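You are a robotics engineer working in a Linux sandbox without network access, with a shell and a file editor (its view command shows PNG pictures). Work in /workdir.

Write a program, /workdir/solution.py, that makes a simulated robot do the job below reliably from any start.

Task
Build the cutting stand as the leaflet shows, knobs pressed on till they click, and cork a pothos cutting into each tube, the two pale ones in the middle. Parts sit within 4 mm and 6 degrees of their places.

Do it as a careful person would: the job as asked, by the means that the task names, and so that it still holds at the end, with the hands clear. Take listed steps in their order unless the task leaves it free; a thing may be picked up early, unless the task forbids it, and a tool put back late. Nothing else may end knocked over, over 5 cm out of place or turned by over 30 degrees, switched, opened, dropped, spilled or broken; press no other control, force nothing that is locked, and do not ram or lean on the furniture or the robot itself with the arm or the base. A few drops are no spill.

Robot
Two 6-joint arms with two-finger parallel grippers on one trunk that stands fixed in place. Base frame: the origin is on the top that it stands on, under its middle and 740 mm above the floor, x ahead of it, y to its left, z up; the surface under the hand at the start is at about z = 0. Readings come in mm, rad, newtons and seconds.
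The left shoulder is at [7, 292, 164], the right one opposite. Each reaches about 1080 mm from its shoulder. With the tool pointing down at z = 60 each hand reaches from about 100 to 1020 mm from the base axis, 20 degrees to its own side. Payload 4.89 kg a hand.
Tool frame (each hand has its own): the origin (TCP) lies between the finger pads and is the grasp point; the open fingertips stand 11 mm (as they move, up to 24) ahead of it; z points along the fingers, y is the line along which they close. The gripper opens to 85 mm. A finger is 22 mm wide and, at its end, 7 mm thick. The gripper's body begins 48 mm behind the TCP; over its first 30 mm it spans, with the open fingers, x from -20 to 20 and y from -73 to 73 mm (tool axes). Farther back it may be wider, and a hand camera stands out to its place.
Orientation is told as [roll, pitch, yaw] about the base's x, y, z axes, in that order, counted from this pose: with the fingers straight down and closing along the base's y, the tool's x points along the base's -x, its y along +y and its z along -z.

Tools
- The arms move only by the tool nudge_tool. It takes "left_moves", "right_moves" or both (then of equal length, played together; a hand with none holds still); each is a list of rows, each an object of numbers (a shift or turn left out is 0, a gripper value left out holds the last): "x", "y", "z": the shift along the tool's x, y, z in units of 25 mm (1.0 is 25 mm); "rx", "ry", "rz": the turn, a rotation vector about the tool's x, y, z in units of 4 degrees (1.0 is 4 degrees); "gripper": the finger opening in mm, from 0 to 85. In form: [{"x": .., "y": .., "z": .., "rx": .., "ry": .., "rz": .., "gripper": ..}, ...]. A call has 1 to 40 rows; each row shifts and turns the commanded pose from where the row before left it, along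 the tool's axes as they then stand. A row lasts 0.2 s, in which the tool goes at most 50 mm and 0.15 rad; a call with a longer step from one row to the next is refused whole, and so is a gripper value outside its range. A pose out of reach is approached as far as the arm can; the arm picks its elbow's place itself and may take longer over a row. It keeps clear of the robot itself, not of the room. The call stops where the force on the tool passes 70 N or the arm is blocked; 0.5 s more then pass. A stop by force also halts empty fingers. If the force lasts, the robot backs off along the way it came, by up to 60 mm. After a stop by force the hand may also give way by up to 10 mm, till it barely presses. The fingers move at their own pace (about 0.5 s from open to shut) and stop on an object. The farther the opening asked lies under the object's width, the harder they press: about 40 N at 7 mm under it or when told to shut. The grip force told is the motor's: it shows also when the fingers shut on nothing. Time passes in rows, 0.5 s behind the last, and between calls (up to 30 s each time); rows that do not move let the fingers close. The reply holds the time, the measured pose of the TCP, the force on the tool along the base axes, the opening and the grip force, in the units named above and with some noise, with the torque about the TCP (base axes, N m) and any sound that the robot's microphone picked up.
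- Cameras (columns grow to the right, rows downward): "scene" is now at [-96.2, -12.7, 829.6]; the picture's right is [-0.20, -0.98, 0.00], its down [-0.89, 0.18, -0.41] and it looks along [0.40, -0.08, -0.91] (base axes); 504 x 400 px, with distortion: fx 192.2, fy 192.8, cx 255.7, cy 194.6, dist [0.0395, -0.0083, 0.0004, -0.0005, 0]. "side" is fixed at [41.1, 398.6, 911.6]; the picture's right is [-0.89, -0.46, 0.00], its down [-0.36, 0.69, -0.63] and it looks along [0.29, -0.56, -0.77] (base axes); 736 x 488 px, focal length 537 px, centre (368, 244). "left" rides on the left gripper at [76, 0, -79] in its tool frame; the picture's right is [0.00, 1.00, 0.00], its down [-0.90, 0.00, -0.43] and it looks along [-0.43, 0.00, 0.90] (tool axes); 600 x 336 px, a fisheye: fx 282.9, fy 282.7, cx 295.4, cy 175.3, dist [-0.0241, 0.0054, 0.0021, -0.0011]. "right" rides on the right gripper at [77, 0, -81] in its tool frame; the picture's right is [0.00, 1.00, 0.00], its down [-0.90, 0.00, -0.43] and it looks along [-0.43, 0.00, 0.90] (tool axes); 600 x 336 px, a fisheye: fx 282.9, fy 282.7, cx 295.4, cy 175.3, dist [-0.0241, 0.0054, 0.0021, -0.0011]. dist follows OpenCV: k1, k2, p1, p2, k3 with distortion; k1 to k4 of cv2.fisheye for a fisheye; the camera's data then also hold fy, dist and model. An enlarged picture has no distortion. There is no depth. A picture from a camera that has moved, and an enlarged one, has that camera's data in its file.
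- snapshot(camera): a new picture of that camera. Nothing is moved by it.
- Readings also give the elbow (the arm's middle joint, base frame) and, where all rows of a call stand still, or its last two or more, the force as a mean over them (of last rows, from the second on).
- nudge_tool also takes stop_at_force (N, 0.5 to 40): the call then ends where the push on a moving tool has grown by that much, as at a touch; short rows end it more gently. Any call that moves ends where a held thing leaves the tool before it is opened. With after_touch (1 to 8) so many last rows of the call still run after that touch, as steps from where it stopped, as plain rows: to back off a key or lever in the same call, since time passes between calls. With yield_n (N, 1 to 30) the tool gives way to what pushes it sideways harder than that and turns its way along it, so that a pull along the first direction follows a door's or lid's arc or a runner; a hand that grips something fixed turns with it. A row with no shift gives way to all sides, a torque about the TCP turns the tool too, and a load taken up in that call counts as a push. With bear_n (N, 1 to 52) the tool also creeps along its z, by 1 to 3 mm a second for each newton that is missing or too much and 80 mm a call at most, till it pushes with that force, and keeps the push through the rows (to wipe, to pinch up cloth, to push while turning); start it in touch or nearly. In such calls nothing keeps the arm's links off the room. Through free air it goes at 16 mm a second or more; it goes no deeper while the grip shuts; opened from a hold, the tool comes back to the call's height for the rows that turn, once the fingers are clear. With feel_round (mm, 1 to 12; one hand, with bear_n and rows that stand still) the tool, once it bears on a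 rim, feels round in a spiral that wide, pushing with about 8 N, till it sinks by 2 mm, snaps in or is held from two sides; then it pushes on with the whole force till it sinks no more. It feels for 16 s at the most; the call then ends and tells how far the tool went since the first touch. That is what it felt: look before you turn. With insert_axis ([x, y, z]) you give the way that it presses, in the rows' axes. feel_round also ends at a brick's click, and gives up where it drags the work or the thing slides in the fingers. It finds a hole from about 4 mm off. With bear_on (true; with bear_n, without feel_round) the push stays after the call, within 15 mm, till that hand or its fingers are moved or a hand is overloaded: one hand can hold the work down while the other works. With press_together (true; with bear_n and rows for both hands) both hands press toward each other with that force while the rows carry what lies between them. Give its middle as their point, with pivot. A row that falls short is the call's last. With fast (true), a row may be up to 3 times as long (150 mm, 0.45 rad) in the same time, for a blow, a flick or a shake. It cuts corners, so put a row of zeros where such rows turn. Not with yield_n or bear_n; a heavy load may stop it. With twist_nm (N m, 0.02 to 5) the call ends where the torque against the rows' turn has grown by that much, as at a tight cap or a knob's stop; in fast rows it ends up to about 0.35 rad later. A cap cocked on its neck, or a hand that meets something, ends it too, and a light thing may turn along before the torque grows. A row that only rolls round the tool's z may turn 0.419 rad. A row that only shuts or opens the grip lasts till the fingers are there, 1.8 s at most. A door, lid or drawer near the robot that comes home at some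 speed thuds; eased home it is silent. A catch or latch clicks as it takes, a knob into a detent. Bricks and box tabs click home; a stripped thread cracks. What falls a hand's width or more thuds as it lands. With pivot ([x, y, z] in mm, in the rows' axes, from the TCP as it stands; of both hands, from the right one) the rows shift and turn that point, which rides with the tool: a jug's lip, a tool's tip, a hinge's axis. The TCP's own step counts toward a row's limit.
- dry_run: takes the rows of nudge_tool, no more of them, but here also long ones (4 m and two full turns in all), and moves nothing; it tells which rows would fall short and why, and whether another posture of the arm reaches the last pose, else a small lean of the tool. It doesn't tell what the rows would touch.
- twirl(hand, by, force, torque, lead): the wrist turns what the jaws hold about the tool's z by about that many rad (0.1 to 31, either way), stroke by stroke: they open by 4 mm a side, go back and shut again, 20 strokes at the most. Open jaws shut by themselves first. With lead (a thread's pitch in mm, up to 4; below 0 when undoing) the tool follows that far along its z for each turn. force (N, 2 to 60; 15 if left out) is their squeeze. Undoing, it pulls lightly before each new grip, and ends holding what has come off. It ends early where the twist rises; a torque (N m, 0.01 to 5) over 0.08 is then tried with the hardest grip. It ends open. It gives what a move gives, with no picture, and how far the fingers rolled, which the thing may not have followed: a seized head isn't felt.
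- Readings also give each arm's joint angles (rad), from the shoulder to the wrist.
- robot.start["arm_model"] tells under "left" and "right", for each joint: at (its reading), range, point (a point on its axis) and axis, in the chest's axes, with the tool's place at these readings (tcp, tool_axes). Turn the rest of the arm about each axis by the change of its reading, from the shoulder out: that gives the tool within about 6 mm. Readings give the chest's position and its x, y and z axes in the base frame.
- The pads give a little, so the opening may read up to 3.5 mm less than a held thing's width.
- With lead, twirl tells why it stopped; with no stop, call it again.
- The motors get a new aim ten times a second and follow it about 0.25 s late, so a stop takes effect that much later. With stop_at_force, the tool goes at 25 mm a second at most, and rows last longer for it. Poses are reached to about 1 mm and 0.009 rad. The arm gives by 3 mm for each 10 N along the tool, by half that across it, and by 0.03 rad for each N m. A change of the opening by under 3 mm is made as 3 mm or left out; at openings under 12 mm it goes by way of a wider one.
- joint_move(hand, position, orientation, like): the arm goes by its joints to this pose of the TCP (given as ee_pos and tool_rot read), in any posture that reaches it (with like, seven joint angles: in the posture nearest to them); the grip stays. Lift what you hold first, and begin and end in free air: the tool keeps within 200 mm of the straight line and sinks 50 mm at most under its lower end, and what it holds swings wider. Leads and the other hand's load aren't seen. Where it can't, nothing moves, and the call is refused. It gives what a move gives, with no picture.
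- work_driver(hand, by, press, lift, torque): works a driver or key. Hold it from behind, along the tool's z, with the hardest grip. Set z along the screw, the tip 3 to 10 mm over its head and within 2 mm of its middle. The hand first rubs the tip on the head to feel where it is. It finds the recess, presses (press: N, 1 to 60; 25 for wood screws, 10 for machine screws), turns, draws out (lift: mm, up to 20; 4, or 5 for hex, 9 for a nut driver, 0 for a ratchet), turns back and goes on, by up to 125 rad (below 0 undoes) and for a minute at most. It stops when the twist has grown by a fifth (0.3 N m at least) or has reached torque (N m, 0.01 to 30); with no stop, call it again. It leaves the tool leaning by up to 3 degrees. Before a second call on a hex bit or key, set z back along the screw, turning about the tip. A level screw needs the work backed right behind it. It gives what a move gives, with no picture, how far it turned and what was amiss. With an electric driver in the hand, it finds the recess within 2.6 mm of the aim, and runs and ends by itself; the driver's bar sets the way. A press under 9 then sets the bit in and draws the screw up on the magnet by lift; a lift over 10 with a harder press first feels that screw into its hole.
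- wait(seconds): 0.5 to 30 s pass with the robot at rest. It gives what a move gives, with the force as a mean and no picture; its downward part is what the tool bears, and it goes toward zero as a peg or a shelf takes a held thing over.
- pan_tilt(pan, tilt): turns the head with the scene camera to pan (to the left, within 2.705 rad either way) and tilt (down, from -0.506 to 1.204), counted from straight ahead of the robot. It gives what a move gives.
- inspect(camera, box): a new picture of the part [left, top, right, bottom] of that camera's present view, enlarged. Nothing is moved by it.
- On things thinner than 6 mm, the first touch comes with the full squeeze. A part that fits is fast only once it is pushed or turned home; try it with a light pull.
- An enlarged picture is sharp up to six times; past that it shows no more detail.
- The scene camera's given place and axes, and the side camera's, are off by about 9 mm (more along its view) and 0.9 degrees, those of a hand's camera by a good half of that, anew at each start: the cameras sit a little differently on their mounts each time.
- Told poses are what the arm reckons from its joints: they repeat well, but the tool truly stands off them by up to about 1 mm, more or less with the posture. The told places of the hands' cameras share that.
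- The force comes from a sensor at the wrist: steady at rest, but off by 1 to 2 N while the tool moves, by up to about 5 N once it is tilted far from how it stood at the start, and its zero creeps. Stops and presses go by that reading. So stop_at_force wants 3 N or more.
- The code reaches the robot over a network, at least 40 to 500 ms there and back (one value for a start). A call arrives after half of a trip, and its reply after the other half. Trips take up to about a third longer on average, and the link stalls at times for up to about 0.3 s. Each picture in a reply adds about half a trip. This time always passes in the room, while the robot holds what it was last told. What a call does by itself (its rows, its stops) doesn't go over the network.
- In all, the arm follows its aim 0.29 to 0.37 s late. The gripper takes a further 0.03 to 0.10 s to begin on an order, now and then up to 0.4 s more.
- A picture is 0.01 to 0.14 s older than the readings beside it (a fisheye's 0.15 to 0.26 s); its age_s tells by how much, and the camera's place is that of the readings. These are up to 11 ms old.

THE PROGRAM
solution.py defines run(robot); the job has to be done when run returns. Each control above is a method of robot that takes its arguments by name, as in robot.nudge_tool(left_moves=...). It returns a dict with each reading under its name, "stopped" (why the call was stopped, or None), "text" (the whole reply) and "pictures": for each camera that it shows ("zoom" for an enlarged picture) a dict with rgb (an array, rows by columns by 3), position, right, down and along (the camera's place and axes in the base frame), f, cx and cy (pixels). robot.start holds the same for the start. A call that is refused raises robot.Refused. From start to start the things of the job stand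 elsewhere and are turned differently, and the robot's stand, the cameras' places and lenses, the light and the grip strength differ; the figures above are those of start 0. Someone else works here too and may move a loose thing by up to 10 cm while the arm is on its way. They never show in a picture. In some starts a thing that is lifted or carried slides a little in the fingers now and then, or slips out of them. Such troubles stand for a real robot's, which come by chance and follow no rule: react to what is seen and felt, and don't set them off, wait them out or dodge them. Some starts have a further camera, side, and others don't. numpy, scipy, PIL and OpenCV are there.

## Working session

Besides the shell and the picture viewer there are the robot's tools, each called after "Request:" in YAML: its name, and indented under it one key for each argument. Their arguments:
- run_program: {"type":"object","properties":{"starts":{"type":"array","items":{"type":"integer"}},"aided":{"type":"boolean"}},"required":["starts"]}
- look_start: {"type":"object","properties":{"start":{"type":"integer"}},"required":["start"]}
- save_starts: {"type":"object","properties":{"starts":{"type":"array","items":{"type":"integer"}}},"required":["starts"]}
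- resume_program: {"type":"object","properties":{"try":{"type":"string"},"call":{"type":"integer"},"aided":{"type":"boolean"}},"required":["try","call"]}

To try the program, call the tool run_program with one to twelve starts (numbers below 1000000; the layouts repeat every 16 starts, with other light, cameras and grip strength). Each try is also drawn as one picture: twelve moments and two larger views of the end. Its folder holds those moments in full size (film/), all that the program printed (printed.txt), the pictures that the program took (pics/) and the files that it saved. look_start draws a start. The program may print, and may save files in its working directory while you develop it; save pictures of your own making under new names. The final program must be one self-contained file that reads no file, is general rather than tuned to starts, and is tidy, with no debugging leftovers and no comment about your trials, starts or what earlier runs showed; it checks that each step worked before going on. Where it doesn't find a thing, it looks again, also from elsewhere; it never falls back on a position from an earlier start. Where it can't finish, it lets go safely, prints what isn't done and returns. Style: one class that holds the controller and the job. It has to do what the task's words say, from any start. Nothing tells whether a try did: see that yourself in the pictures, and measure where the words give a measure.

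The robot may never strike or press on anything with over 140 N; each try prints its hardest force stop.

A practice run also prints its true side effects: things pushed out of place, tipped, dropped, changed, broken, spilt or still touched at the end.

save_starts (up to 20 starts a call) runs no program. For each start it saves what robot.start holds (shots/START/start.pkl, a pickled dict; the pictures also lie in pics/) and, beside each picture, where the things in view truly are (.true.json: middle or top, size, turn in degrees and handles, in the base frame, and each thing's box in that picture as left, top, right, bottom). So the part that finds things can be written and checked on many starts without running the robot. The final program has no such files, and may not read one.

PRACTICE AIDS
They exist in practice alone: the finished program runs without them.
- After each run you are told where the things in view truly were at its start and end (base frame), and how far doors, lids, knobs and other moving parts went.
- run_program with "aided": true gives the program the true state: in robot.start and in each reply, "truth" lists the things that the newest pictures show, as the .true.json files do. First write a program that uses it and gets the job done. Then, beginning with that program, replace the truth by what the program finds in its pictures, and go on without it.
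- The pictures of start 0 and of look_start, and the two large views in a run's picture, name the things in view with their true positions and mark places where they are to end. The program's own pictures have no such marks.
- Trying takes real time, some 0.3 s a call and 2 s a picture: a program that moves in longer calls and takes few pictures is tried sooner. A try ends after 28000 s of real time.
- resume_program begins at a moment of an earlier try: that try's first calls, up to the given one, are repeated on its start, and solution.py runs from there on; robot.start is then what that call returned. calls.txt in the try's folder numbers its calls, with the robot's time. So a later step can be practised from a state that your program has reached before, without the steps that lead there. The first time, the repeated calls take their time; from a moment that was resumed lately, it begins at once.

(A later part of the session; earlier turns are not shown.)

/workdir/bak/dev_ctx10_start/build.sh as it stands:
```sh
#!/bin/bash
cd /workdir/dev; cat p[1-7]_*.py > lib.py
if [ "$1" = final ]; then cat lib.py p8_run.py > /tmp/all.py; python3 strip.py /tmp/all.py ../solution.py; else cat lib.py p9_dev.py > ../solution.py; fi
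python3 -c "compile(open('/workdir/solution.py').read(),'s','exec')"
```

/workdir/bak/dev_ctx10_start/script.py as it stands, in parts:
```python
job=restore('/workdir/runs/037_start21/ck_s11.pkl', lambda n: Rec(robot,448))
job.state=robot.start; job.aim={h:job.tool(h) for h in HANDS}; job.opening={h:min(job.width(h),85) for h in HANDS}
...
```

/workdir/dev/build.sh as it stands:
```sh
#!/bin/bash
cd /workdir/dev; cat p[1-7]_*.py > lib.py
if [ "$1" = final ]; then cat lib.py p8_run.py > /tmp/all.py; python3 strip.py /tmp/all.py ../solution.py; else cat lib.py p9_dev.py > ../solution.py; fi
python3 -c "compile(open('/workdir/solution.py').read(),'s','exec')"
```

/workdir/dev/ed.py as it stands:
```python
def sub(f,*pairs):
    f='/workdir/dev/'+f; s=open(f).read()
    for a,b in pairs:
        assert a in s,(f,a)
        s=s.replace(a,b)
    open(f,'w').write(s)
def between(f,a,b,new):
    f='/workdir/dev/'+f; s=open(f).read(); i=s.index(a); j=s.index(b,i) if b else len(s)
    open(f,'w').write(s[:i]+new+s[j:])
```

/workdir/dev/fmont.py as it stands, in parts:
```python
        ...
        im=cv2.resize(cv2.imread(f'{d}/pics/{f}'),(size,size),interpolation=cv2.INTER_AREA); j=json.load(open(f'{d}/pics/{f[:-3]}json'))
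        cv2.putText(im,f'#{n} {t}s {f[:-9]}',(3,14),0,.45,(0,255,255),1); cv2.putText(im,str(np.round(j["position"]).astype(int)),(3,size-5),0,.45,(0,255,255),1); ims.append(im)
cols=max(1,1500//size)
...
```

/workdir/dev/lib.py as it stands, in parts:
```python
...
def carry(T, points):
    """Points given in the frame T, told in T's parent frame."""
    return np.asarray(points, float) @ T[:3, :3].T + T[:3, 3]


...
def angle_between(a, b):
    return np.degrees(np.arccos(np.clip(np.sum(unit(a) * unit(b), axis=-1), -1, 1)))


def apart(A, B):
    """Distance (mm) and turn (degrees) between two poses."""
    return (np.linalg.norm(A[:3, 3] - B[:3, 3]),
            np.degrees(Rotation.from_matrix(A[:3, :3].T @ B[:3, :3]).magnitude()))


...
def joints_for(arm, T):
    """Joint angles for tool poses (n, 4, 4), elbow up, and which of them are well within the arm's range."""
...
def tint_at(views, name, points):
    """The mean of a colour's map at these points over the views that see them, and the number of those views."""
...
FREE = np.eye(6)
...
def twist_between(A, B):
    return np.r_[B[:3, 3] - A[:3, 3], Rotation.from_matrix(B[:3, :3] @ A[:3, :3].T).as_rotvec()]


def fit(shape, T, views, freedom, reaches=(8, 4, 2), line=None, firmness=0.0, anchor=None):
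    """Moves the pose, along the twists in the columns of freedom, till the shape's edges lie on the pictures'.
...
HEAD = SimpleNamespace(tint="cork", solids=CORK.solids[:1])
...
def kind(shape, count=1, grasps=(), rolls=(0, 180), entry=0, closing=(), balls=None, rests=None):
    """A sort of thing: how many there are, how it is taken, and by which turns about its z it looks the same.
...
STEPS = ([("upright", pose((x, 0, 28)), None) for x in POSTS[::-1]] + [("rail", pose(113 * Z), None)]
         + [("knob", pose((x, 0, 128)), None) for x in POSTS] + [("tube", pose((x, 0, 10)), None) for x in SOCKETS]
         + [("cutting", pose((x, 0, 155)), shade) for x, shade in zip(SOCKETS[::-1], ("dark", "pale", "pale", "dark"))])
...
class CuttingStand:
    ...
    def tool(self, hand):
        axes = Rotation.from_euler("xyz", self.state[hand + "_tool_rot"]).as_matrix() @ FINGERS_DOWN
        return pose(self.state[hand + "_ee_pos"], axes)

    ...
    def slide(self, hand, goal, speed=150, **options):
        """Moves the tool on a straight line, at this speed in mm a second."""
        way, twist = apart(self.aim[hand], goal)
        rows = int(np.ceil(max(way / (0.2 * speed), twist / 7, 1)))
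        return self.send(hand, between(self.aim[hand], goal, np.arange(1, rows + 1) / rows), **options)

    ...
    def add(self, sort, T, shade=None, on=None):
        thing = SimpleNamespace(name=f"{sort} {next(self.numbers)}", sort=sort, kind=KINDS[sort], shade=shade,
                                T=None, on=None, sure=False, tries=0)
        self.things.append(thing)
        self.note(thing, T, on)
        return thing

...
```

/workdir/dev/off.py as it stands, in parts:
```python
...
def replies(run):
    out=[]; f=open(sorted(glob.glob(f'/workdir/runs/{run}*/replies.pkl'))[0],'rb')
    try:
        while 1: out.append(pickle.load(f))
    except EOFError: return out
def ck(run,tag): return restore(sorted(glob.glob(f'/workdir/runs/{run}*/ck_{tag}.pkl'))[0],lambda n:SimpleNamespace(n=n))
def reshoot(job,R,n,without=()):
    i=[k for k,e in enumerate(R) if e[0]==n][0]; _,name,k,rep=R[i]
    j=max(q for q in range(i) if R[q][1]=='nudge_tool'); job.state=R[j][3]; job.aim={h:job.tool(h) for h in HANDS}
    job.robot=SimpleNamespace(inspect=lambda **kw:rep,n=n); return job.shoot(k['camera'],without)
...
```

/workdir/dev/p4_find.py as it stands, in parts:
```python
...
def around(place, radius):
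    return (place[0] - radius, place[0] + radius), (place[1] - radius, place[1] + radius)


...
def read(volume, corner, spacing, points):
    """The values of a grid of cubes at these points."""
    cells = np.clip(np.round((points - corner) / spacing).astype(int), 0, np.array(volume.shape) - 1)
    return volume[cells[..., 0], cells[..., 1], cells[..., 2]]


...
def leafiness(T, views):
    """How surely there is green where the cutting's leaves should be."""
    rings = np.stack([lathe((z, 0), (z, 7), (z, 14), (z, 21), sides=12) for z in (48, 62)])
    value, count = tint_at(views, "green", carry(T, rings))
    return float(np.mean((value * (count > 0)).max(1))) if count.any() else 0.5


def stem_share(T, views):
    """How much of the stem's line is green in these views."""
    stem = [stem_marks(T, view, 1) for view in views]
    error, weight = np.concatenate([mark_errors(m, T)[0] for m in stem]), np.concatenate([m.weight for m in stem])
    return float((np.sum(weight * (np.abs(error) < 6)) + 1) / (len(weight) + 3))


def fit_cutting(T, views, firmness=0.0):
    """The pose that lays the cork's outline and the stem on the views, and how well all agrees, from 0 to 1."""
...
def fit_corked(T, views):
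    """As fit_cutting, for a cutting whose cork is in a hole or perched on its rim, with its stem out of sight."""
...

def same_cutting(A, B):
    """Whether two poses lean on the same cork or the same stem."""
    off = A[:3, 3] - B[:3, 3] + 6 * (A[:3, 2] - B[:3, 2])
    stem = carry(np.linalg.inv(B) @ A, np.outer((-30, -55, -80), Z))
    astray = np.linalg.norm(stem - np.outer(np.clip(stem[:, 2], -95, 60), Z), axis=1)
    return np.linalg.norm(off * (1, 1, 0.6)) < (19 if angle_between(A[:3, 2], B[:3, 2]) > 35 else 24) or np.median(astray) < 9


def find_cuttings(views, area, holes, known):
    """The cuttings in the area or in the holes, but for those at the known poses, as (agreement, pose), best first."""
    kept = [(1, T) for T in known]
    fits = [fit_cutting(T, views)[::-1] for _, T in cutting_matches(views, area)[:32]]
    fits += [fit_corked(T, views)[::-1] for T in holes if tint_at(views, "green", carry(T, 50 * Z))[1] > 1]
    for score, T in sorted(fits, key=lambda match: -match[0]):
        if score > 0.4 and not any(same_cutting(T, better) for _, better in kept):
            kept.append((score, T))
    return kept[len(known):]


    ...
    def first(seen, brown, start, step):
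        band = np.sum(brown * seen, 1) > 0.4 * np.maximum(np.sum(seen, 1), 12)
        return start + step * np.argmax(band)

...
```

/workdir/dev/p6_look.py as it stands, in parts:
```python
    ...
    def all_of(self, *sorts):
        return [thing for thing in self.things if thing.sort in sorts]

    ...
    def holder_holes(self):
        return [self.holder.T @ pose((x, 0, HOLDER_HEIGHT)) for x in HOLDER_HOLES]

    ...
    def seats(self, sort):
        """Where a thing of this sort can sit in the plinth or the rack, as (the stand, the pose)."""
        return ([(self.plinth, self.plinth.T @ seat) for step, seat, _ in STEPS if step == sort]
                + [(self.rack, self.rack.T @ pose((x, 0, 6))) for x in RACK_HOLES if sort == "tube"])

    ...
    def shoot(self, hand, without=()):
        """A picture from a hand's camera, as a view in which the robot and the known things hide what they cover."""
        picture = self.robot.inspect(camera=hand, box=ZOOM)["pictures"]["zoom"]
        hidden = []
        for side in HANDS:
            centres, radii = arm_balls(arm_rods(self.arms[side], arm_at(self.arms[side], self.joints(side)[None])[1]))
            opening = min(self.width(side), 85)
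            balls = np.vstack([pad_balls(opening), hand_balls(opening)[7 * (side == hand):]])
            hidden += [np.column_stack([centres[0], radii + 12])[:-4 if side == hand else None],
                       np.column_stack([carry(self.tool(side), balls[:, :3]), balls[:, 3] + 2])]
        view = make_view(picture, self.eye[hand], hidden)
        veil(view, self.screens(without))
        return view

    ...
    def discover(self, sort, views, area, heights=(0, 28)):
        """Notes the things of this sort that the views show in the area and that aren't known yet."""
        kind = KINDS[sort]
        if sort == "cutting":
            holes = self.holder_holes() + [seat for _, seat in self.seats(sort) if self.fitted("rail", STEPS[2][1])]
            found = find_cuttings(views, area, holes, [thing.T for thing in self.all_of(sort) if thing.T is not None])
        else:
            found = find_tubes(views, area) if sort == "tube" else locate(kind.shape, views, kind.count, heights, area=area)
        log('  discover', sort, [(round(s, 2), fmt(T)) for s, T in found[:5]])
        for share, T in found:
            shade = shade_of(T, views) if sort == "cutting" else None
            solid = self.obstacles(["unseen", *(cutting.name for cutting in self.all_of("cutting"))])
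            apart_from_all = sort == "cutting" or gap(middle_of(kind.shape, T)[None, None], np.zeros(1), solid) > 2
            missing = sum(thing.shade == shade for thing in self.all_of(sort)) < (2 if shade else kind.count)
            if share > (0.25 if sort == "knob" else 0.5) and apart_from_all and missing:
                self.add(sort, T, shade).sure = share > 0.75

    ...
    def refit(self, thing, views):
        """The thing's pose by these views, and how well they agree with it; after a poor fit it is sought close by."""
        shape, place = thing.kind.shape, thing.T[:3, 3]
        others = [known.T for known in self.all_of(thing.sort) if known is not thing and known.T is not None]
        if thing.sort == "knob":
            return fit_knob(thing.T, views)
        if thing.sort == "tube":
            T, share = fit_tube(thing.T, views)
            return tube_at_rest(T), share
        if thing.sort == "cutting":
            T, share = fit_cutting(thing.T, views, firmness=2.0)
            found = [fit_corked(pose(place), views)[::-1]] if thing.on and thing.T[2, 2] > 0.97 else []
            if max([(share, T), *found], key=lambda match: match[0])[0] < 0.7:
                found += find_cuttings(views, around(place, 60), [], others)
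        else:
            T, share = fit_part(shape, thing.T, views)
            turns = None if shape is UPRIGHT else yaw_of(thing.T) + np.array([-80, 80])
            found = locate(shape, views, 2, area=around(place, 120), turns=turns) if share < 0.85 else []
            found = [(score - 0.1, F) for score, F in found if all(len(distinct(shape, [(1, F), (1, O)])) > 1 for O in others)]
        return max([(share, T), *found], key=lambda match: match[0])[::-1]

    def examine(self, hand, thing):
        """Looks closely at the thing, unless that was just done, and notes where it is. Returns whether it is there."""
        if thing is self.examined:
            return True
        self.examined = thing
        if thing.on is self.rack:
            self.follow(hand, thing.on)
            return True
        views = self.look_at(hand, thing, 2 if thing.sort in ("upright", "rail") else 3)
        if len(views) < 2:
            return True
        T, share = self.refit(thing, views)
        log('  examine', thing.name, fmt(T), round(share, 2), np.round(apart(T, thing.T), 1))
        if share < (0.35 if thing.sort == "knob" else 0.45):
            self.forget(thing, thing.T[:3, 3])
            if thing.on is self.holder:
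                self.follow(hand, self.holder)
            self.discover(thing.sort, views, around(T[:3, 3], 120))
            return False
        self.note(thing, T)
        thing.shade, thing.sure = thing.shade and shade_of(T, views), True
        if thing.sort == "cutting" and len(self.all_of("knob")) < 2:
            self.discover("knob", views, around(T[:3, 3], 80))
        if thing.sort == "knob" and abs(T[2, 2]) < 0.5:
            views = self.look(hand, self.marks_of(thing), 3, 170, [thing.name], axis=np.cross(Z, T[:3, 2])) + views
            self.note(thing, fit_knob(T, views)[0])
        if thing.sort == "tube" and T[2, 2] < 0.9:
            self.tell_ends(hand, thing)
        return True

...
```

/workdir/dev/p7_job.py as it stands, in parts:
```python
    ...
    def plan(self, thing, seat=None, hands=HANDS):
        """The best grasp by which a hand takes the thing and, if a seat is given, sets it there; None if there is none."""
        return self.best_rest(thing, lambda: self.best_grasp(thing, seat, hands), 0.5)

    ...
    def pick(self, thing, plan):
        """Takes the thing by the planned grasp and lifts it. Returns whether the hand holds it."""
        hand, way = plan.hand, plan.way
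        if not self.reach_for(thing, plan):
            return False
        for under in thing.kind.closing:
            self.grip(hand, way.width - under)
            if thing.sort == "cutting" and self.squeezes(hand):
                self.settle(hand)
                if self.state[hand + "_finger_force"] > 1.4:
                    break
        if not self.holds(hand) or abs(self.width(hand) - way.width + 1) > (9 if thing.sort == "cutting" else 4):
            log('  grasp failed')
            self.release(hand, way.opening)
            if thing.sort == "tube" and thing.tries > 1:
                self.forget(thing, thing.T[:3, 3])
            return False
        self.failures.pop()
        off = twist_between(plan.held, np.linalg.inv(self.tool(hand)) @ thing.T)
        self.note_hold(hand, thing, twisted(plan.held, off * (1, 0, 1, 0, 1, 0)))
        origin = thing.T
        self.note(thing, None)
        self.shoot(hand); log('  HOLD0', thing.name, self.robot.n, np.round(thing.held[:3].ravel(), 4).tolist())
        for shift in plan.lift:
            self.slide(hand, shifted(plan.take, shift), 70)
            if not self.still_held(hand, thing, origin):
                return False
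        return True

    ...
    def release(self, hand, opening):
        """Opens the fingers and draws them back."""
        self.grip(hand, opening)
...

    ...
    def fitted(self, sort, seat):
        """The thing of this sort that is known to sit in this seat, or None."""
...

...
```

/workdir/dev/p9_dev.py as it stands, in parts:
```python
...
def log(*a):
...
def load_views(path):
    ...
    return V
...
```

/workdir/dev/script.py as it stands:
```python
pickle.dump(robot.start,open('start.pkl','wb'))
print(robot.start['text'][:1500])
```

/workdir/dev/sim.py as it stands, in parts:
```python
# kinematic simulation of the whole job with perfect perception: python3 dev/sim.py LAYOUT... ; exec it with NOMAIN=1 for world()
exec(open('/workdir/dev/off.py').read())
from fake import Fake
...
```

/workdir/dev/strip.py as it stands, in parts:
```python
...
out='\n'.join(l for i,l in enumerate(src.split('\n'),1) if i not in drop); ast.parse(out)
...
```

```bash
cd /workdir && grep -n "def reach_for" -A20 dev/p7_job.py; sed -n 244,253p dev/p6_look.py; python - <<'EOF'
exec(open('/workdir/dev/ed.py').read())
sub('p4_find.py',
('''def same_cutting(A, B):''','''def fit_standing(T, views):
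    """As fit_cutting, for a cutting in a hole of the holder: its cork hardly shows on the pine, but its stem and leaves do."""
    T, _ = fit(HEAD, T, views, FREE[:, :2], (3, 2), stem_marks, 10.0)
    return T, leafiness(T, views) * stem_share(T, views)


def same_cutting(A, B):'''),
('''def find_cuttings(views, area, holes, known):
    """The cuttings in the area or in the holes, but for those at the known poses, as (agreement, pose), best first."""''',
'''def find_cuttings(views, area, known, holes=(), mouths=()):
    """The cuttings that aren't at the known poses, as (agreement, pose), best first.

    They are sought in the area, in these holes of the holder and in these mouths of tubes.
    """'''),
('''    fits += [fit_corked(T, views)[::-1] for T in holes if tint_at(views, "green", carry(T, 50 * Z))[1] > 1]
''','''    for fitter, places in ((fit_standing, holes), (fit_corked, [*holes, *mouths])):
        fits += [fitter(T, views)[::-1] for T in places if tint_at(views, "green", carry(T, 50 * Z))[1] > 1]
'''))
sub('p6_look.py',
('''            holes = self.holder_holes() + [seat for _, seat in self.seats(sort) if self.fitted("rail", STEPS[2][1])]
            found = find_cuttings(views, area, holes, [thing.T for thing in self.all_of(sort) if thing.T is not None])
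''','''            known = [thing.T for thing in self.all_of(sort) if thing.T is not None]
            mouths = [seat for _, seat in self.seats(sort) if self.fitted("rail", STEPS[2][1])]
            found = find_cuttings(views, area, known, self.holder_holes(), mouths)
'''),
('''find_cuttings(views, around(place, 60), [], others)''','''find_cuttings(views, around(place, 60), others)'''))
sub('p7_job.py',
('''        self.shoot(hand); log('  HOLD0', thing.name, self.robot.n, np.round(thing.held[:3].ravel(), 4).tolist())
''',''),
('''            return False
        for under in thing.kind.closing:''','''            return False
        reached = self.tool(hand)
        for under in thing.kind.closing:'''),
('''        off = twist_between(plan.held, np.linalg.inv(self.tool(hand)) @ thing.T)
''','''        tool = self.tool(hand) if apart(self.tool(hand), reached)[0] < 3 else reached
        off = twist_between(plan.held, np.linalg.inv(tool) @ thing.T)
'''))
EOF
```

```text
207:    def reach_for(self, thing, plan):
208-        """Brings the open fingers round the thing. Returns whether they got there without meeting anything."""
209-        hand, self.rest, self.examined = plan.hand, plan.rest, None
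210-        log('  reach', thing.name, hand, 'w', plan.way.width, plan.way.opening, 'tilt', round(angle_between(plan.held[:3, 2], -Z)), fmt(plan.take), 'score', round(plan.score, 2), np.round(plan.lift[0]))
211-        thing.tries += 1
212-        self.failures.append((hand, plan.take))
213-        if not self.travel(hand, plan.take @ pose(-APPROACH * Z), plan.way.opening):
214-            log('  no way to the grasp')
215-            return False
216-        if not self.in_place(thing, self.shoot(hand, [thing.name, *([thing.on.name] if thing.on else [])])):
217-            return False
218-        if self.slide(hand, plan.take, 25, stop_at_force=5 if thing.sort == "cutting" else 10):
219-            self.release(hand, plan.way.opening)
220-            return False
221-        return True
222-
223-    def pick(self, thing, plan):
224-        """Takes the thing by the planned grasp and lifts it. Returns whether the hand holds it."""
225-        hand, way = plan.hand, plan.way
226-        if not self.reach_for(thing, plan):
227-            return False
        if thing.sort == "tube":
            T, share = fit_tube(thing.T, views)
            return tube_at_rest(T), share
        if thing.sort == "cutting":
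            T, share = fit_cutting(thing.T, views, firmness=2.0)
            found = [fit_corked(pose(place), views)[::-1]] if thing.on and thing.T[2, 2] > 0.97 else []
            if max([(share, T), *found], key=lambda match: match[0])[0] < 0.7:
                found += find_cuttings(views, around(place, 60), [], others)
        else:
            T, share = fit_part(shape, thing.T, views)
```

```bash
cd /workdir && python - <<'EOF'
exec(open('/workdir/dev/ed.py').read())
sub('p4_find.py',('''    T, _ = fit(HEAD, T, views, FREE[:, :2], (3, 2), stem_marks, 10.0)''','''    T, _ = fit(HEAD, T, views, np.kron(np.eye(2), T[:3, :2]), (4, 3, 2), stem_marks, 10.0)'''))
sub('p6_look.py',
('''            if max([(share, T), *found], key=lambda match: match[0])[0] < 0.7:''',
'''            if thing.on is self.holder:
                found.append(fit_standing(min(self.holder_holes(), key=lambda hole: apart(hole, thing.T)[0]), views)[::-1])
            if max([(share, T), *found], key=lambda match: match[0])[0] < 0.7:'''))
sub('p7_job.py',
('''        if self.slide(hand, plan.take, 25, stop_at_force=5 if thing.sort == "cutting" else 10):
            self.release(hand, plan.way.opening)
            return False
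        return True
''','''        met = self.slide(hand, plan.take, 25, stop_at_force=5 if thing.sort == "cutting" else 10)
        if "leant on" in self.state["text"]:
            self.bumps[hand].append(joints_for(self.arms[hand], plan.take[None])[0][0])
        elif not met:
            return True
        self.release(hand, plan.way.opening)
        return False
'''))
EOF
dev/build.sh; cat > /tmp/a.py <<'EOF'
exec(open('/workdir/dev/off.py').read())
import re,io
LOG=io.StringIO()
for run in ['033_start1','033_start3','037_start21','037_start25','038_start22','038_start23','040_start33','040_start35','042_start39','034_start12','037_start46','040_start32']:
    job=ck(run,'stock'); V=load_views(f'/workdir/runs/{run}/views_survey.pkl'); out=[]
    for H in job.holder_holes():
        T,sh=fit_standing(H,V); out.append('%.2f d%s t%.1f'%(sh,np.round(T[:2,3]-H[:2,3],1),angle_between(T[:3,2],Z)) if sh>.3 else '%.2f'%sh)
    # close views
    R=replies(run); H=max(job.holder_holes(),key=lambda H:fit_standing(H,V)[1]); close=[]
    for n,name,k,r in R:
        if name=='inspect' and n>50:
            p=r['pictures']['zoom']; d=H[:3,3]-10*Z-p['position']
            if np.linalg.norm(d)<380 and angle_between(d,np.array(p['along']))<6: close.append(n)
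    txt=''
    if len(close)>2:
        c=close[:3]; job.blocks={k:v for k,v in job.blocks.items() if not k.startswith('cutting')}
        W=[reshoot(job,R,n) for n in c]; T,sh=fit_standing(H,W); T2,s2=fit_cutting(H,W,2.0); T3,s3=fit_corked(H,W)
        txt=f'{c} standing {sh:.2f} {np.round(T[:3,3]-H[:3,3],1)} t{angle_between(T[:3,2],Z):.1f}; cutting {s2:.2f} {np.round(T2[:3,3]-H[:3,3],1)} t{angle_between(T2[:3,2],Z):.1f}; corked {s3:.2f} {np.round(T3[:3,3]-H[:3,3],1)}'
    print(run.ljust(12),' | '.join(out),'\n      ',txt,flush=True); del R
EOF
timeout 560 python /tmp/a.py
```

```text
033_start1   0.01 | 0.00 | 0.00 | 0.86 d[-0.1  0.2] t0.3 
       
033_start3   0.00 | 0.73 d[0.1 0.4] t0.3 | 0.00 | 0.00 
       [320, 322, 324] standing 0.92 [-0.2  0.7  0. ] t0.4; cutting 0.63 [-0.1  1.  -0.7] t0.4; corked 0.80 [ 0.4  0.8 -0.8]
037_start21  0.00 | 0.00 | 0.84 d[-0.6  0.3] t0.5 | 0.00 
       [59, 61, 63] standing 0.91 [-0.5  0.2  0. ] t0.6; cutting 0.73 [-0.5  0.2 -1.6] t0.9; corked 0.90 [-0.3  0.2 -1.6]
037_start25  0.00 | 0.82 d[-0.5  0.1] t0.6 | 0.00 | 0.00 
       [407, 409, 411] standing 0.87 [-0.2  0.4  0. ] t0.6; cutting 0.60 [-0.4  0.8 -0.6] t0.5; corked 0.75 [-0.   0.7 -1.6]
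038_start22  0.00 | 0.00 | 0.00 | 0.83 d[-0.   0.2] t0.3 
       [366, 368, 370] standing 0.87 [-0.1  0.5  0. ] t0.4; cutting 0.65 [-0.   0.6 -1. ] t0.6; corked 0.87 [ 0.4  0.7 -1.4]
038_start23  0.00 | 0.00 | 0.00 | 0.82 d[-0.2  0.2] t0.4 
       
040_start33  0.00 | 0.00 | 0.00 | 0.91 d[-0.   0.2] t0.3 
       [59, 61, 63] standing 0.84 [0.2 0.6 0. ] t0.6; cutting 0.67 [ 0.2  1.2 -1. ] t0.6; corked 0.89 [ 0.6  0.6 -1.1]
040_start35  0.00 | 0.84 d[-0.2  0.5] t0.3 | 0.00 | 0.00 
       [361, 363, 365] standing 0.89 [-0.4  1.   0. ] t0.7; cutting 0.70 [-0.6  1.4 -1. ] t0.5; corked 0.89 [-0.2  1.2 -0.9]
042_start39  0.00 | 0.00 | 0.00 | 0.78 d[-0.3 -0.2] t0.4 
       
034_start12  0.00 | 0.01 | 0.00 | 0.03 
       
037_start46  0.00 | 0.00 | 0.00 | 0.00 
       
040_start32  0.00 | 0.00 | 0.00 | 0.01 
       
```

```bash
cd /workdir; cat > dev/audit.py <<'EOF'
import re,glob,sys,collections,numpy as np
pats=sys.argv[1:] or ['03[7-9]','04']
logs=sorted(f for p in pats for f in glob.glob(f'/workdir/runs/{p}*/log.txt'))
D=collections.defaultdict(list)
for f in logs:
    run=f.split('/')[-2]; last=None; first=set()
    for l in open(f):
        m=re.match(r'\s*examine (\w+) \d+ \(.*\) (-?[\d.]+) ',l)
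        if m: D['examine '+m[1]].append((float(m[2]),run))
        m=re.match(r'\s*reach (\w+)',l)
        if m: last=m[1]
        m=re.match(r'\s*in place (-?[\d.]+)',l)
        if m: D['in place '+str(last)].append((float(m[1]),run))
        m=re.match(r'\s*see hold (\d) (-?[\d.]+)',l)
        if m: D['see hold '+str(last)].append((float(m[2]),run))
        m=re.match(r'\s*seated (\w+) \d+ (\d) (-?[\d.]+)',l)
        if m: D[f'seated {m[1]} {min(int(m[2]),2)}v'].append((float(m[3]),run))
        m=re.match(r'\s*follow (\w+) \d+ \(.*\) (-?[\d.]+) ',l)
        if m: D['follow '+m[1]].append((float(m[2]),run))
        m=re.match(r'\s*track (\w+) \d+ (-?[\d.]+)',l)
        if m: D['track '+m[1]].append((float(m[2]),run))
        m=re.match(r'\s*discover (\w+) (.*)',l)
        if m and m[1] not in first:
            first.add(m[1]); s=[float(x) for x in re.findall(r"\((-?[\d.]+), '",m[2])]+[0]*6; n=4 if m[1]=='cutting' else 2
            D['survey weakest '+m[1]].append((s[n-1],run)); D['survey -false '+m[1]].append((-s[n],run))
for k in sorted(D):
    v=sorted(D[k]); print(k.ljust(24),str(len(v)).rjust(4),'med %.2f'%np.median([a for a,_ in v]),' '.join('%.2f(%s)'%(a,r.replace('_start','_')) for a,r in v[:6]))
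EOF
python dev/audit.py
```

```text
examine cutting           135 med 0.90 0.00(042_44) 0.01(037_25) 0.01(042_39) 0.58(044_103) 0.67(040_33) 0.69(040_35)
examine knob               57 med 0.78 0.00(038_23) 0.00(040_36) 0.00(040_36) 0.00(042_39) 0.04(038_23) 0.72(037_18)
examine rail               20 med 1.00 0.91(040_35) 0.97(040_36) 0.98(042_45) 0.99(038_23) 0.99(040_32) 0.99(042_44)
examine upright            60 med 0.91 0.35(038_26) 0.51(040_33) 0.65(038_22) 0.72(040_33) 0.75(041_26) 0.78(038_26)
follow holder               8 med 0.96 0.93(040_33) 0.94(042_44) 0.95(042_44) 0.96(042_40) 0.97(040_33) 0.98(040_33)
follow plinth              12 med 0.85 0.57(042_44) 0.61(037_25) 0.65(037_25) 0.75(040_35) 0.80(037_21) 0.80(037_21)
follow rack                58 med 0.91 0.71(037_46) 0.79(040_33) 0.80(037_25) 0.81(040_35) 0.82(037_18) 0.82(040_36)
in place cutting          107 med 0.99 0.59(042_40) 0.79(040_35) 0.88(038_22) 0.90(040_32) 0.90(040_32) 0.91(042_44)
in place holder             7 med 0.96 0.94(040_33) 0.95(042_40) 0.95(042_40) 0.96(040_33) 0.96(040_33) 0.99(042_44)
in place knob              46 med 0.71 0.60(040_35) 0.64(042_40) 0.67(037_18) 0.67(037_46) 0.67(040_33) 0.67(040_33)
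in place rail              20 med 0.97 0.86(040_36) 0.90(038_23) 0.94(037_18) 0.94(040_33) 0.94(040_35) 0.95(042_40)
in place tube              58 med 0.93 0.64(038_26) 0.73(040_35) 0.77(040_35) 0.78(040_36) 0.78(042_40) 0.80(037_46)
in place upright           58 med 0.97 0.00(038_22) 0.00(044_103) 0.04(040_33) 0.78(041_26) 0.79(038_26) 0.81(042_45)
seated cutting 1v          56 med 0.84 0.00(037_46) 0.00(040_35) 0.00(040_35) 0.04(038_27) 0.05(040_36) 0.72(037_18)
seated cutting 2v          61 med 0.78 0.65(037_46) 0.65(042_40) 0.65(042_44) 0.67(038_26) 0.68(037_25) 0.68(038_22)
seated rail 1v             17 med 0.83 0.61(040_35) 0.70(042_40) 0.78(040_32) 0.79(042_44) 0.81(040_33) 0.82(038_27)
seated upright 1v          37 med 0.84 0.12(038_26) 0.66(037_18) 0.72(037_25) 0.72(042_40) 0.75(038_27) 0.76(044_103)
seated upright 2v           1 med 0.09 0.09(038_26)
see hold cutting           62 med 0.78 0.00(042_44) 0.00(042_44) 0.00(042_44) 0.45(037_46) 0.56(037_46) 0.57(038_27)
see hold upright            7 med 0.70 0.64(042_40) 0.68(042_40) 0.69(042_45) 0.70(042_45) 0.73(041_26) 0.73(044_103)
survey -false cutting      17 med 0.00 -0.48(042_44) -0.47(038_22) 0.00(037_18) 0.00(037_21) 0.00(037_25) 0.00(037_46)
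survey -false knob         17 med -0.24 -0.47(037_46) -0.40(040_36) -0.31(040_32) -0.30(040_33) -0.29(037_21) -0.29(037_25)
survey -false rail          1 med -0.78 -0.78(040_32)
survey -false upright      18 med -0.42 -0.67(037_18) -0.65(037_25) -0.62(042_45) -0.56(038_22) -0.53(041_26) -0.51(040_33)
survey weakest cutting     17 med 0.63 0.00(037_25) 0.45(042_39) 0.50(038_23) 0.51(040_35) 0.55(044_103) 0.57(037_21)
survey weakest knob        17 med 0.81 0.47(040_36) 0.63(037_46) 0.75(040_32) 0.77(042_40) 0.78(038_23) 0.79(038_26)
survey weakest rail         1 med 0.84 0.84(040_32)
survey weakest upright     18 med 0.88 0.55(041_26) 0.75(042_45) 0.77(040_33) 0.79(037_25) 0.81(040_32) 0.83(042_44)
track plinth               61 med 0.71 -1.00(037_18) -1.00(037_21) -1.00(037_25) -1.00(037_46) -1.00(038_22) -1.00(038_23)
track rail                154 med 0.76 -1.00(037_18) -1.00(037_18) -1.00(037_21) -1.00(037_25) -1.00(037_25) -1.00(038_26)
```

```bash
cd /workdir && for r in 037_start18 037_start25 042_start45 038_start22; do echo $r; grep -m1 "discover upright" runs/$r/log.txt | sed 's/|z[^)]*)//g' | cut -c1-260; done; for r in 040_start36 037_start46; do echo $r; grep "discover knob\|examine knob" runs/$r/log.txt | sed 's/|z[^)]*)//g' | cut -c1-200 | head -8; done; for r in 042_start44 037_start25; do echo $r; grep -B4 -A5 "examine cutting.* 0.0[01] \|see hold . 0.0 " runs/$r/log.txt | grep -v "^   #\|heights\|corked" | cut -c1-170 | head -40; done
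```

```text
037_start18
  discover upright [(0.85, '(479.2 -70.6 9.0'), (0.85, '(465.5 -5.5 9.0'), (0.67, '(-91.6 -564.6 19.1'), (0.1, '(577.4 -415.8 9.0')]
037_start25
  discover upright [(0.8, '(430.2 -52.3 9.0'), (0.79, '(438.9 44.3 9.0'), (0.65, '(720.5 428.0 16.8'), (0.4, '(698.8 198.1 9.0'), (0.33, '(757.3 170.7 18.0')]
042_start45
  discover upright [(0.79, '(472.3 -119.2 9.0'), (0.75, '(482.9 37.9 9.0'), (0.62, '(755.1 392.8 16.2'), (0.38, '(700.0 350.0 18.0'), (0.27, '(661.1 322.8 18.0')]
038_start22
  discover upright [(0.92, '(491.7 -8.1 9.0'), (0.89, '(472.3 -60.4 9.0'), (0.56, '(748.2 421.8 18.0'), (0.41, '(745.9 388.0 9.0'), (0.18, '(736.2 -582.7 18.0')]
040_start36
  discover knob [(0.81, '(87.5 194.8 0.0'), (0.47, '(340.3 -258.8 0.0'), (0.4, '(320.6 -243.5 0.0'), (0.31, '(335.3 -221.7 0.0')]
  examine knob 11 (340.3 -270.3 11.5 0.0 [ 16.3 120. ]
  discover knob []
  discover knob [(0.31, '(334.3 -230.6 0.0'), (0.14, '(331.8 -206.1 28.0')]
  examine knob 10 (87.9 194.8 -0.0 0.74 [0.3 0.1]
  examine knob 17 (334.3 -230.6 -0.0 0.0 [0. 0.]
  discover knob []
  discover knob []
037_start46
  discover knob [(0.89, '(146.7 309.1 0.0'), (0.63, '(-50.9 307.0 3.2'), (0.47, '(-27.0 297.1 1.8'), (-1.0, '(217.2 -280.9 0.0')]
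  examine knob 11 (-59.7 309.0 -0.2 0.76 [9.7 0.1]
  examine knob 11 (-58.9 309.5 -0.2 0.73 [1. 0.]
  examine knob 10 (146.9 309.2 -0.0 0.78 [0.2 0.1]
042_start44
  track rail 7 0.0 [0. 0. 0.]
  follow plinth 2 (345.0 -42.8 0.0|z 0.00 0.00 1.00|yaw 85.0) 0.57 [0.4 0. ]
  HOLD cutting 14 422 [0.3768, -0.0, -0.9263, 7.7638, -0.0, -1.0, 0.0, 0.0, -0.9263, 0.0, -0.3768, 16.5483]
  track rail 7 0.0 [0. 0. 0.]
  see hold 3 0.0 [ 0.  0.  0. -0.  0. -0.] [(0.0, 0), (0.0, 14), (0.01, 14), (0.0, 28), (0.01, 28), (0.0, 44), (0.01, 44), (0.0, 66), (0.01, 60), (0.03, 76), (0.04, 78)]
  HOLD cutting 14 429 [0.3768, -0.0, -0.9263, 7.7638, -0.0, -1.0, 0.0, 0.0, -0.9263, 0.0, -0.3768, 16.5483]
  track rail 7 0.79 [ 0.37 -0.03 -0.37]
  see hold 3 0.0 [-0.  0. -0.  0.  0. -0.] [(0.0, 0), (0.0, 14), (0.0, 14), (0.0, 28), (0.0, 28), (0.01, 46), (0.01, 44), (0.0, 60), (0.01, 60), (0.01, 75), (0.09, 78)]
  HOLD cutting 14 436 [0.3768, -0.0, -0.9263, 7.7638, -0.0, -1.0, 0.0, 0.0, -0.9263, 0.0, -0.3768, 16.5483]
  track rail 7 0.66 [ 0.4  -0.1  -0.57]
  see hold 3 0.0 [ 0.  0. -0.  0. -0. -0.] [(0.0, 0), (0.01, 14), (0.0, 14), (0.04, 35), (0.0, 28), (0.02, 43), (0.0, 44), (0.07, 53), (0.01, 60), (0.01, 77), (0.02, 78)]
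  set down cutting 14 (180.0 130.0 17.0|z -0.70 -0.70 0.12|yaw 45.0)
--
  seated cutting 29 1 0.84 [ 0.9  1.2 -0.6  0.   0.   0. ]
CHECKPOINT s11 call 486 t 1279.1
STEP 12
  examine cutting 13 (210.5 -79.4 13.9|z 0.01 0.99 0.14|yaw -90.1) 0.78 [3.2 1.1]
  reach cutting 13 right w 27 49 tilt 68 (210.6 -68.2 27.9|z -0.00 -0.24 -0.97|yaw -90.7) score 3.67 [ 0.  0. 60.]
  in place 0.91
037_start25
CHECKPOINT s10 call 404 t 1015.9
STEP 11
  examine cutting 14 (279.9 -258.0 100.4|z 0.00 0.00 1.00|yaw 0.0) 0.75 [1.7 5.2]
  reach cutting 14 right w 27 49 tilt 68 (267.5 -247.7 123.0|z 0.71 -0.59 -0.37|yaw 140.2) score 1.31 [  0.   0. 106.]
  in place 1.0
--
  seated cutting 14 1 0.91 [0.1 0.4 0.1 0.  0.  0. ]
CHECKPOINT s11 call 443 t 1126.0
STEP 12
  examine cutting 15 (161.0 -263.9 49.7|z -0.39 0.85 0.35|yaw -65.4) 0.01 [1.2 0.2]
  FORGET cutting 15 [ 162. -264.   50.]
```

```bash
cd /workdir && echo "CuttingStand(Rec(robot,0)).work()" > dev/script.py && dev/build.sh && python dev/lint.py solution.py | tail -4; cat dev/chk.sh
```

```text
unknown attrs set()
unused methods/attrs {'work'}
unused globals ['os', 'json', 'sys', 'restore', 'load_views', 'run', 'Rec', 'go_on']
long lines 9 lines 2453
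#!/bin/bash
# one-line health of each start of a run: chk.sh NNN
for r in /workdir/runs/$1_*; do f=$r/log.txt; echo "== $(basename $r) leant $(grep -c leant $f) bump $(grep -c BUMP $f) forget $(grep -c FORGET $f) slip $(grep -c SLIP $f) aside $(grep -c ASIDE $f) rake $(grep -c RAKE $f) shove $(grep -c SHOVE $f) graspfail $(grep -c 'grasp failed' $f) noway $(grep -c -E 'no way|not brought|no put' $f) search $(grep -c '  search' $f) reach $(grep -c '  reach' $f) thud $(grep -c thud $f) $(tail -1 $f)"; grep leant $f | cut -c1-200 | head -3; grep 'left to go' $f | awk '{printf "%s ", $4}'; echo; cat $r/printed.txt; done
```

Request:
run_program:
  starts: [55,57,53,51]
  aided: true

```text
start 55: the program ran to its end; ended at 1175 s after 462 calls; force stops 0; side effects: none; picture: runs/046_start55/film.png
truly, at the start (base frame, mm): stand plinth middle [335.0, 19.0, 14.0], turned -87.0 degrees; wooden upright middle [467.0, 133.0, 9.0], turned 87.0 degrees; wooden upright middle [467.0, -56.0, 9.0], turned -96.0 degrees; tube rail middle [168.0, 72.0, 8.0], turned 102.0 degrees; glass tube middle [304.0, 277.0, 79.0], turned 93.0 degrees; glass tube middle [360.0, 280.0, 79.0], turned 93.0 degrees; glass tube middle [416.0, 283.0, 79.0], turned 93.0 degrees; glass tube middle [472.0, 286.0, 79.0], turned 93.0 degrees; dark pothos cutting middle [123.0, 87.0, 19.0], turned -114.0 degrees; pale pothos cutting middle [201.0, -110.0, 28.0], turned -103.0 degrees; pale pothos cutting middle [404.0, -233.0, 101.0], turned -156.0 degrees; dark pothos cutting middle [448.0, -341.0, 14.0], turned 128.0 degrees; brass knob middle [186.0, 358.0, 12.0], turned 96.0 degrees; brass knob middle [240.0, 355.0, 12.0], turned -135.0 degrees; board stack leaflet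 middle [628.0, 610.0, 133.0], turned -90.0 degrees; spacer batten middle [496.0, 530.0, 10.0], turned -180.0 degrees
truly, at the end (base frame, mm): stand plinth middle [335.0, 19.0, 14.0], turned -87.0 degrees; wooden upright middle [344.0, -135.0, 76.0], turned -86.0 degrees; wooden upright middle [326.0, 174.0, 76.0], turned 93.0 degrees; tube rail middle [335.0, 20.0, 121.0], turned 93.0 degrees; glass tube middle [342.0, -79.0, 83.0], turned 48.0 degrees; glass tube middle [336.0, -13.0, 83.0], turned 48.0 degrees; glass tube middle [333.0, 52.0, 83.0], turned 62.0 degrees; glass tube middle [329.0, 118.0, 83.0], turned 63.0 degrees; dark pothos cutting middle [329.0, 118.0, 159.0], turned 133.0 degrees; pale pothos cutting middle [329.0, 49.0, 154.0], turned -136.0 degrees; pale pothos cutting middle [341.0, -15.0, 154.0], turned -22.0 degrees; dark pothos cutting middle [341.0, -79.0, 159.0], turned -142.0 degrees; brass knob middle [326.0, 175.0, 141.0], turned 96.0 degrees; brass knob middle [344.0, -135.0, 140.0], turned 168.0 degrees

start 57: the program ran to its end; ended at 1758 s after 576 calls; force stops 0; side effects: none; picture: runs/046_start57/film.png
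truly, at the start (base frame, mm): stand plinth middle [327.0, -16.0, 14.0], turned -93.0 degrees; wooden upright middle [441.0, 92.0, 9.0], turned 87.0 degrees; wooden upright middle [430.0, -99.0, 9.0], turned -90.0 degrees; tube rail middle [180.0, -23.0, 8.0], turned -81.0 degrees; glass tube middle [244.0, 247.0, 79.0], turned 83.0 degrees; glass tube middle [300.0, 239.0, 79.0], turned 83.0 degrees; glass tube middle [355.0, 232.0, 79.0], turned 83.0 degrees; glass tube middle [411.0, 225.0, 79.0], turned 83.0 degrees; dark pothos cutting middle [296.0, -382.0, 14.0], turned -85.0 degrees; pale pothos cutting middle [275.0, -257.0, 101.0], turned 179.0 degrees; pale pothos cutting middle [395.0, -347.0, 12.0], turned -103.0 degrees; dark pothos cutting middle [387.0, -408.0, 14.0], turned 61.0 degrees; brass knob middle [95.0, -108.0, 12.0], turned -138.0 degrees; brass knob middle [97.0, 224.0, 12.0], turned -49.0 degrees; cutting stand leaflet middle [583.0, 6.0, 133.0], turned -91.0 degrees; cutting holder middle [316.0, -257.0, 51.0], turned -90.0 degrees
truly, at the end (base frame, mm): stand plinth middle [327.0, -16.0, 14.0], turned -93.0 degrees; wooden upright middle [319.0, -171.0, 76.0], turned -93.0 degrees; wooden upright middle [336.0, 138.0, 76.0], turned 87.0 degrees; tube rail middle [328.0, -16.0, 121.0], turned -93.0 degrees; glass tube middle [333.0, 83.0, 83.0], turned 58.0 degrees; glass tube middle [330.0, 17.0, 83.0], turned 57.0 degrees; glass tube middle [326.0, -48.0, 83.0], turned 43.0 degrees; glass tube middle [322.0, -116.0, 83.0], turned 42.0 degrees; dark pothos cutting middle [334.0, 83.0, 159.0], turned -37.0 degrees; pale pothos cutting middle [321.0, -45.0, 154.0], turned 150.0 degrees; pale pothos cutting middle [332.0, 23.0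, 154.0], turned 75.0 degrees; dark pothos cutting middle [323.0, -115.0, 159.0], turned -105.0 degrees; brass knob middle [319.0, -171.0, 140.0], turned -170.0 degrees; brass knob middle [336.0, 138.0, 140.0], turned -36.0 degrees

start 53: the program ran to its end; ended at 1075 s after 414 calls; force stops 0; side effects: none; picture: runs/046_start53/film.png
truly, at the start (base frame, mm): stand plinth middle [359.0, 38.0, 14.0], turned -92.0 degrees; wooden upright middle [457.0, 126.0, 9.0], turned 78.0 degrees; wooden upright middle [468.0, -29.0, 9.0], turned -83.0 degrees; tube rail middle [252.0, 51.0, 8.0], turned -86.0 degrees; glass tube middle [339.0, 330.0, 79.0], turned 94.0 degrees; glass tube middle [395.0, 333.0, 79.0], turned 92.0 degrees; glass tube middle [451.0, 335.0, 79.0], turned 92.0 degrees; glass tube middle [507.0, 338.0, 79.0], turned 92.0 degrees; dark pothos cutting middle [11.0, -146.0, 14.0], turned -74.0 degrees; pale pothos cutting middle [247.0, -229.0, 101.0], turned 168.0 degrees; pale pothos cutting middle [430.0, -387.0, 12.0], turned -166.0 degrees; dark pothos cutting middle [170.0, 20.0, 14.0], turned 29.0 degrees; brass knob middle [191.0, 260.0, 12.0], turned -50.0 degrees; brass knob middle [36.0, 123.0, 12.0], turned 33.0 degrees; cutting holder middle [287.0, -237.0, 51.0], turned -101.0 degrees; cutting stand leaflet middle [608.0, -23.0, 133.0], turned -90.0 degrees
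truly, at the end (base frame, mm): stand plinth middle [359.0, 38.0, 14.0], turned -92.0 degrees; wooden upright middle [365.0, 193.0, 76.0], turned 88.0 degrees; wooden upright middle [353.0, -117.0, 76.0], turned -92.0 degrees; tube rail middle [359.0, 39.0, 121.0], turned -92.0 degrees; glass tube middle [355.0, -60.0, 83.0], turned 50.0 degrees; glass tube middle [357.0, 6.0, 83.0], turned 43.0 degrees; glass tube middle [360.0, 71.0, 83.0], turned 59.0 degrees; glass tube middle [362.0, 137.0, 83.0], turned 58.0 degrees; dark pothos cutting middle [363.0, 137.0, 159.0], turned -131.0 degrees; pale pothos cutting middle [362.0, 66.0, 154.0], turned -77.0 degrees; pale pothos cutting middle [363.0, 3.0, 154.0], turned -25.0 degrees; dark pothos cutting middle [355.0, -60.0, 159.0], turned -42.0 degrees; brass knob middle [365.0, 193.0, 140.0], turned -51.0 degrees; brass knob middle [353.0, -117.0, 140.0], turned -42.0 degrees

start 51: the program ran to its end; ended at 1928 s after 694 calls; force stops 0; side effects: none; picture: runs/046_start51/film.png
truly, at the start (base frame, mm): stand plinth middle [351.0, 20.0, 14.0], turned -80.0 degrees; wooden upright middle [495.0, 94.0, 9.0], turned 93.0 degrees; wooden upright middle [479.0, -93.0, 9.0], turned -93.0 degrees; tube rail middle [231.0, 27.0, 8.0], turned -89.0 degrees; glass tube middle [302.0, 292.0, 79.0], turned 107.0 degrees; glass tube middle [356.0, 309.0, 79.0], turned 107.0 degrees; glass tube middle [409.0, 325.0, 79.0], turned 107.0 degrees; glass tube middle [463.0, 342.0, 79.0], turned 107.0 degrees; dark pothos cutting middle [113.0, -241.0, 14.0], turned -83.0 degrees; pale pothos cutting middle [313.0, -220.0, 101.0], turned -175.0 degrees; pale pothos cutting middle [418.0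, -340.0, 12.0], turned 124.0 degrees; dark pothos cutting middle [118.0, -124.0, 14.0], turned 104.0 degrees; brass knob middle [179.0, 344.0, 12.0], turned -160.0 degrees; brass knob middle [131.0, 160.0, 12.0], turned 31.0 degrees; tube holder middle [382.0, 317.0, 21.0], turned -73.0 degrees; cutting holder middle [354.0, -220.0, 51.0], turned -90.0 degrees
truly, at the end (base frame, mm): stand plinth middle [351.0, 20.0, 14.0], turned -80.0 degrees; wooden upright middle [323.0, 172.0, 76.0], turned 100.0 degrees; wooden upright middle [379.0, -133.0, 76.0], turned -79.0 degrees; tube rail middle [352.0, 19.0, 121.0], turned -80.0 degrees; glass tube middle [369.0, -78.0, 83.0], turned 55.0 degrees; glass tube middle [357.0, -14.0, 83.0], turned 70.0 degrees; glass tube middle [345.0, 52.0, 83.0], turned 70.0 degrees; glass tube middle [334.0, 116.0, 83.0], turned 70.0 degrees; dark pothos cutting middle [369.0, -78.0, 159.0], turned 100.0 degrees; pale pothos cutting middle [352.0, -12.0, 154.0], turned 158.0 degrees; pale pothos cutting middle [348.0, 47.0, 154.0], turned -53.0 degrees; dark pothos cutting middle [334.0, 116.0, 159.0], turned 156.0 degrees; brass knob middle [379.0, -133.0, 140.0], turned 46.0 degrees; brass knob middle [323.0, 172.0, 140.0], turned 140.0 degrees
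```

```bash
cd /workdir; dev/chk.sh 046; for s in 55 57 53 51; do echo "$s snaps: $(grep -c snap runs/046_start$s/log.txt)"; done; grep -n "knob\|press\|snap" runs/046_start55/log.txt | cut -c1-210 | sed -n 1,40p
```

```text
== 046_start51 leant 0 bump 0 forget 1 slip 0 aside 4 rake 1 shove 0 graspfail 1 noway 1 search 2 reach 21 thud 1 real 2047
15.5 15.5 -0.9 19.2 16.8 17.1 1.8 0.1 1.2 9.9 10.8 14.2 14.5 3.8 9.6 -0.1 -0.1 0.0 -0.1 -0.3 6.2 5.6 -0.9 4.2 
== 046_start53 leant 0 bump 0 forget 0 slip 0 aside 2 rake 0 shove 0 graspfail 0 noway 1 search 0 reach 15 thud 0 real 1160
0.4 0.8 -0.0 1.4 1.4 -0.1 -0.8 -0.4 -0.7 5.2 -1.1 7.7 5.2 
== 046_start55 leant 0 bump 0 forget 0 slip 1 aside 3 rake 0 shove 0 graspfail 0 noway 0 search 0 reach 18 thud 0 real 1293
-0.6 17.1 -0.9 -0.3 1.1 1.4 -0.4 -0.1 -0.2 -0.3 3.8 6.3 0.0 4.9 
== 046_start57 leant 0 bump 0 forget 1 slip 2 aside 2 rake 0 shove 0 graspfail 0 noway 1 search 19 reach 18 thud 1 real 1777
0.7 0.2 -0.1 1.5 1.5 0.0 1.2 -0.1 0.1 4.2 3.7 -1.0 4.6 
55 snaps: 2
57 snaps: 2
53 snaps: 2
51 snaps: 2
3:  discover knob [(0.93, '(186.0 359.9 0.0|z 0.00 0.00 1.00|yaw 0.0)'), (0.89, '(239.5 357.2 0.0|z 0.00 0.00 1.00|yaw -0.0)'), (0.25, '(404.9 -236.4 0.0|z 0.00 0.00 1.00|yaw 0.0)'), (-1.0, '(715.0 -511.0 0.0|z
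19:  * knob 10  (186.0 359.9 0.0|z 0.00 0.00 1.00|yaw 0.0) 
20:  * knob 11  (239.5 357.2 0.0|z 0.00 0.00 1.00|yaw -0.0) 
137:    knob [0.85, 0.43, 0.56, 0.41, 0.53, 0.42, 0.38]
141:  examine knob 11 (240.1 356.7 -0.0|z 0.00 0.00 1.00|yaw -0.1) 0.85 [0.7 0.1]
142:  reach knob 11 left w 24 46 tilt 20 (243.7 360.2 32.6|z -0.24 -0.24 -0.94|yaw 44.9) score 3.14 [ 0.  0. 60.]
147:  HOLD knob 11 211 [0.6645, 0.6645, -0.342, 7.5362, 0.7071, -0.7071, 0.0, 0.0, -0.2418, -0.2418, -0.9397, 32.7974]
158:   #220 l 12 {'stop_at_force': 40} [345.3, -134.7, 173.5] F [-1.6, 0.4, 2.8] w 12.7 0.3 heard: snap / stopped in row 12 (left hand): FORCE
160:  pressed -0.7
163:    knob [0.91, 0.74, 0.77, 0.63, 0.72, 0.67, 0.63]
166:  examine knob 10 (187.4 358.1 -0.0|z 0.00 0.00 1.00|yaw 0.0) 0.91 [2.2 0. ]
167:  reach knob 10 right w 24 46 tilt 40 (197.7 360.9 31.6|z -0.62 -0.17 -0.77|yaw 15.0) score 2.71 [ 0.  0. 60.]
172:  HOLD knob 10 238 [0.7431, 0.1991, -0.6389, 12.2859, 0.2588, -0.9659, -0.0, -0.0, -0.6171, -0.1653, -0.7693, 31.9147]
179:   #242 r 1 {} [337.9, 178.5, 161.8] F [-1.5, -1.2, -0.1] w 46.1 0.1 heard: snap
185:  pressed -0.3
```

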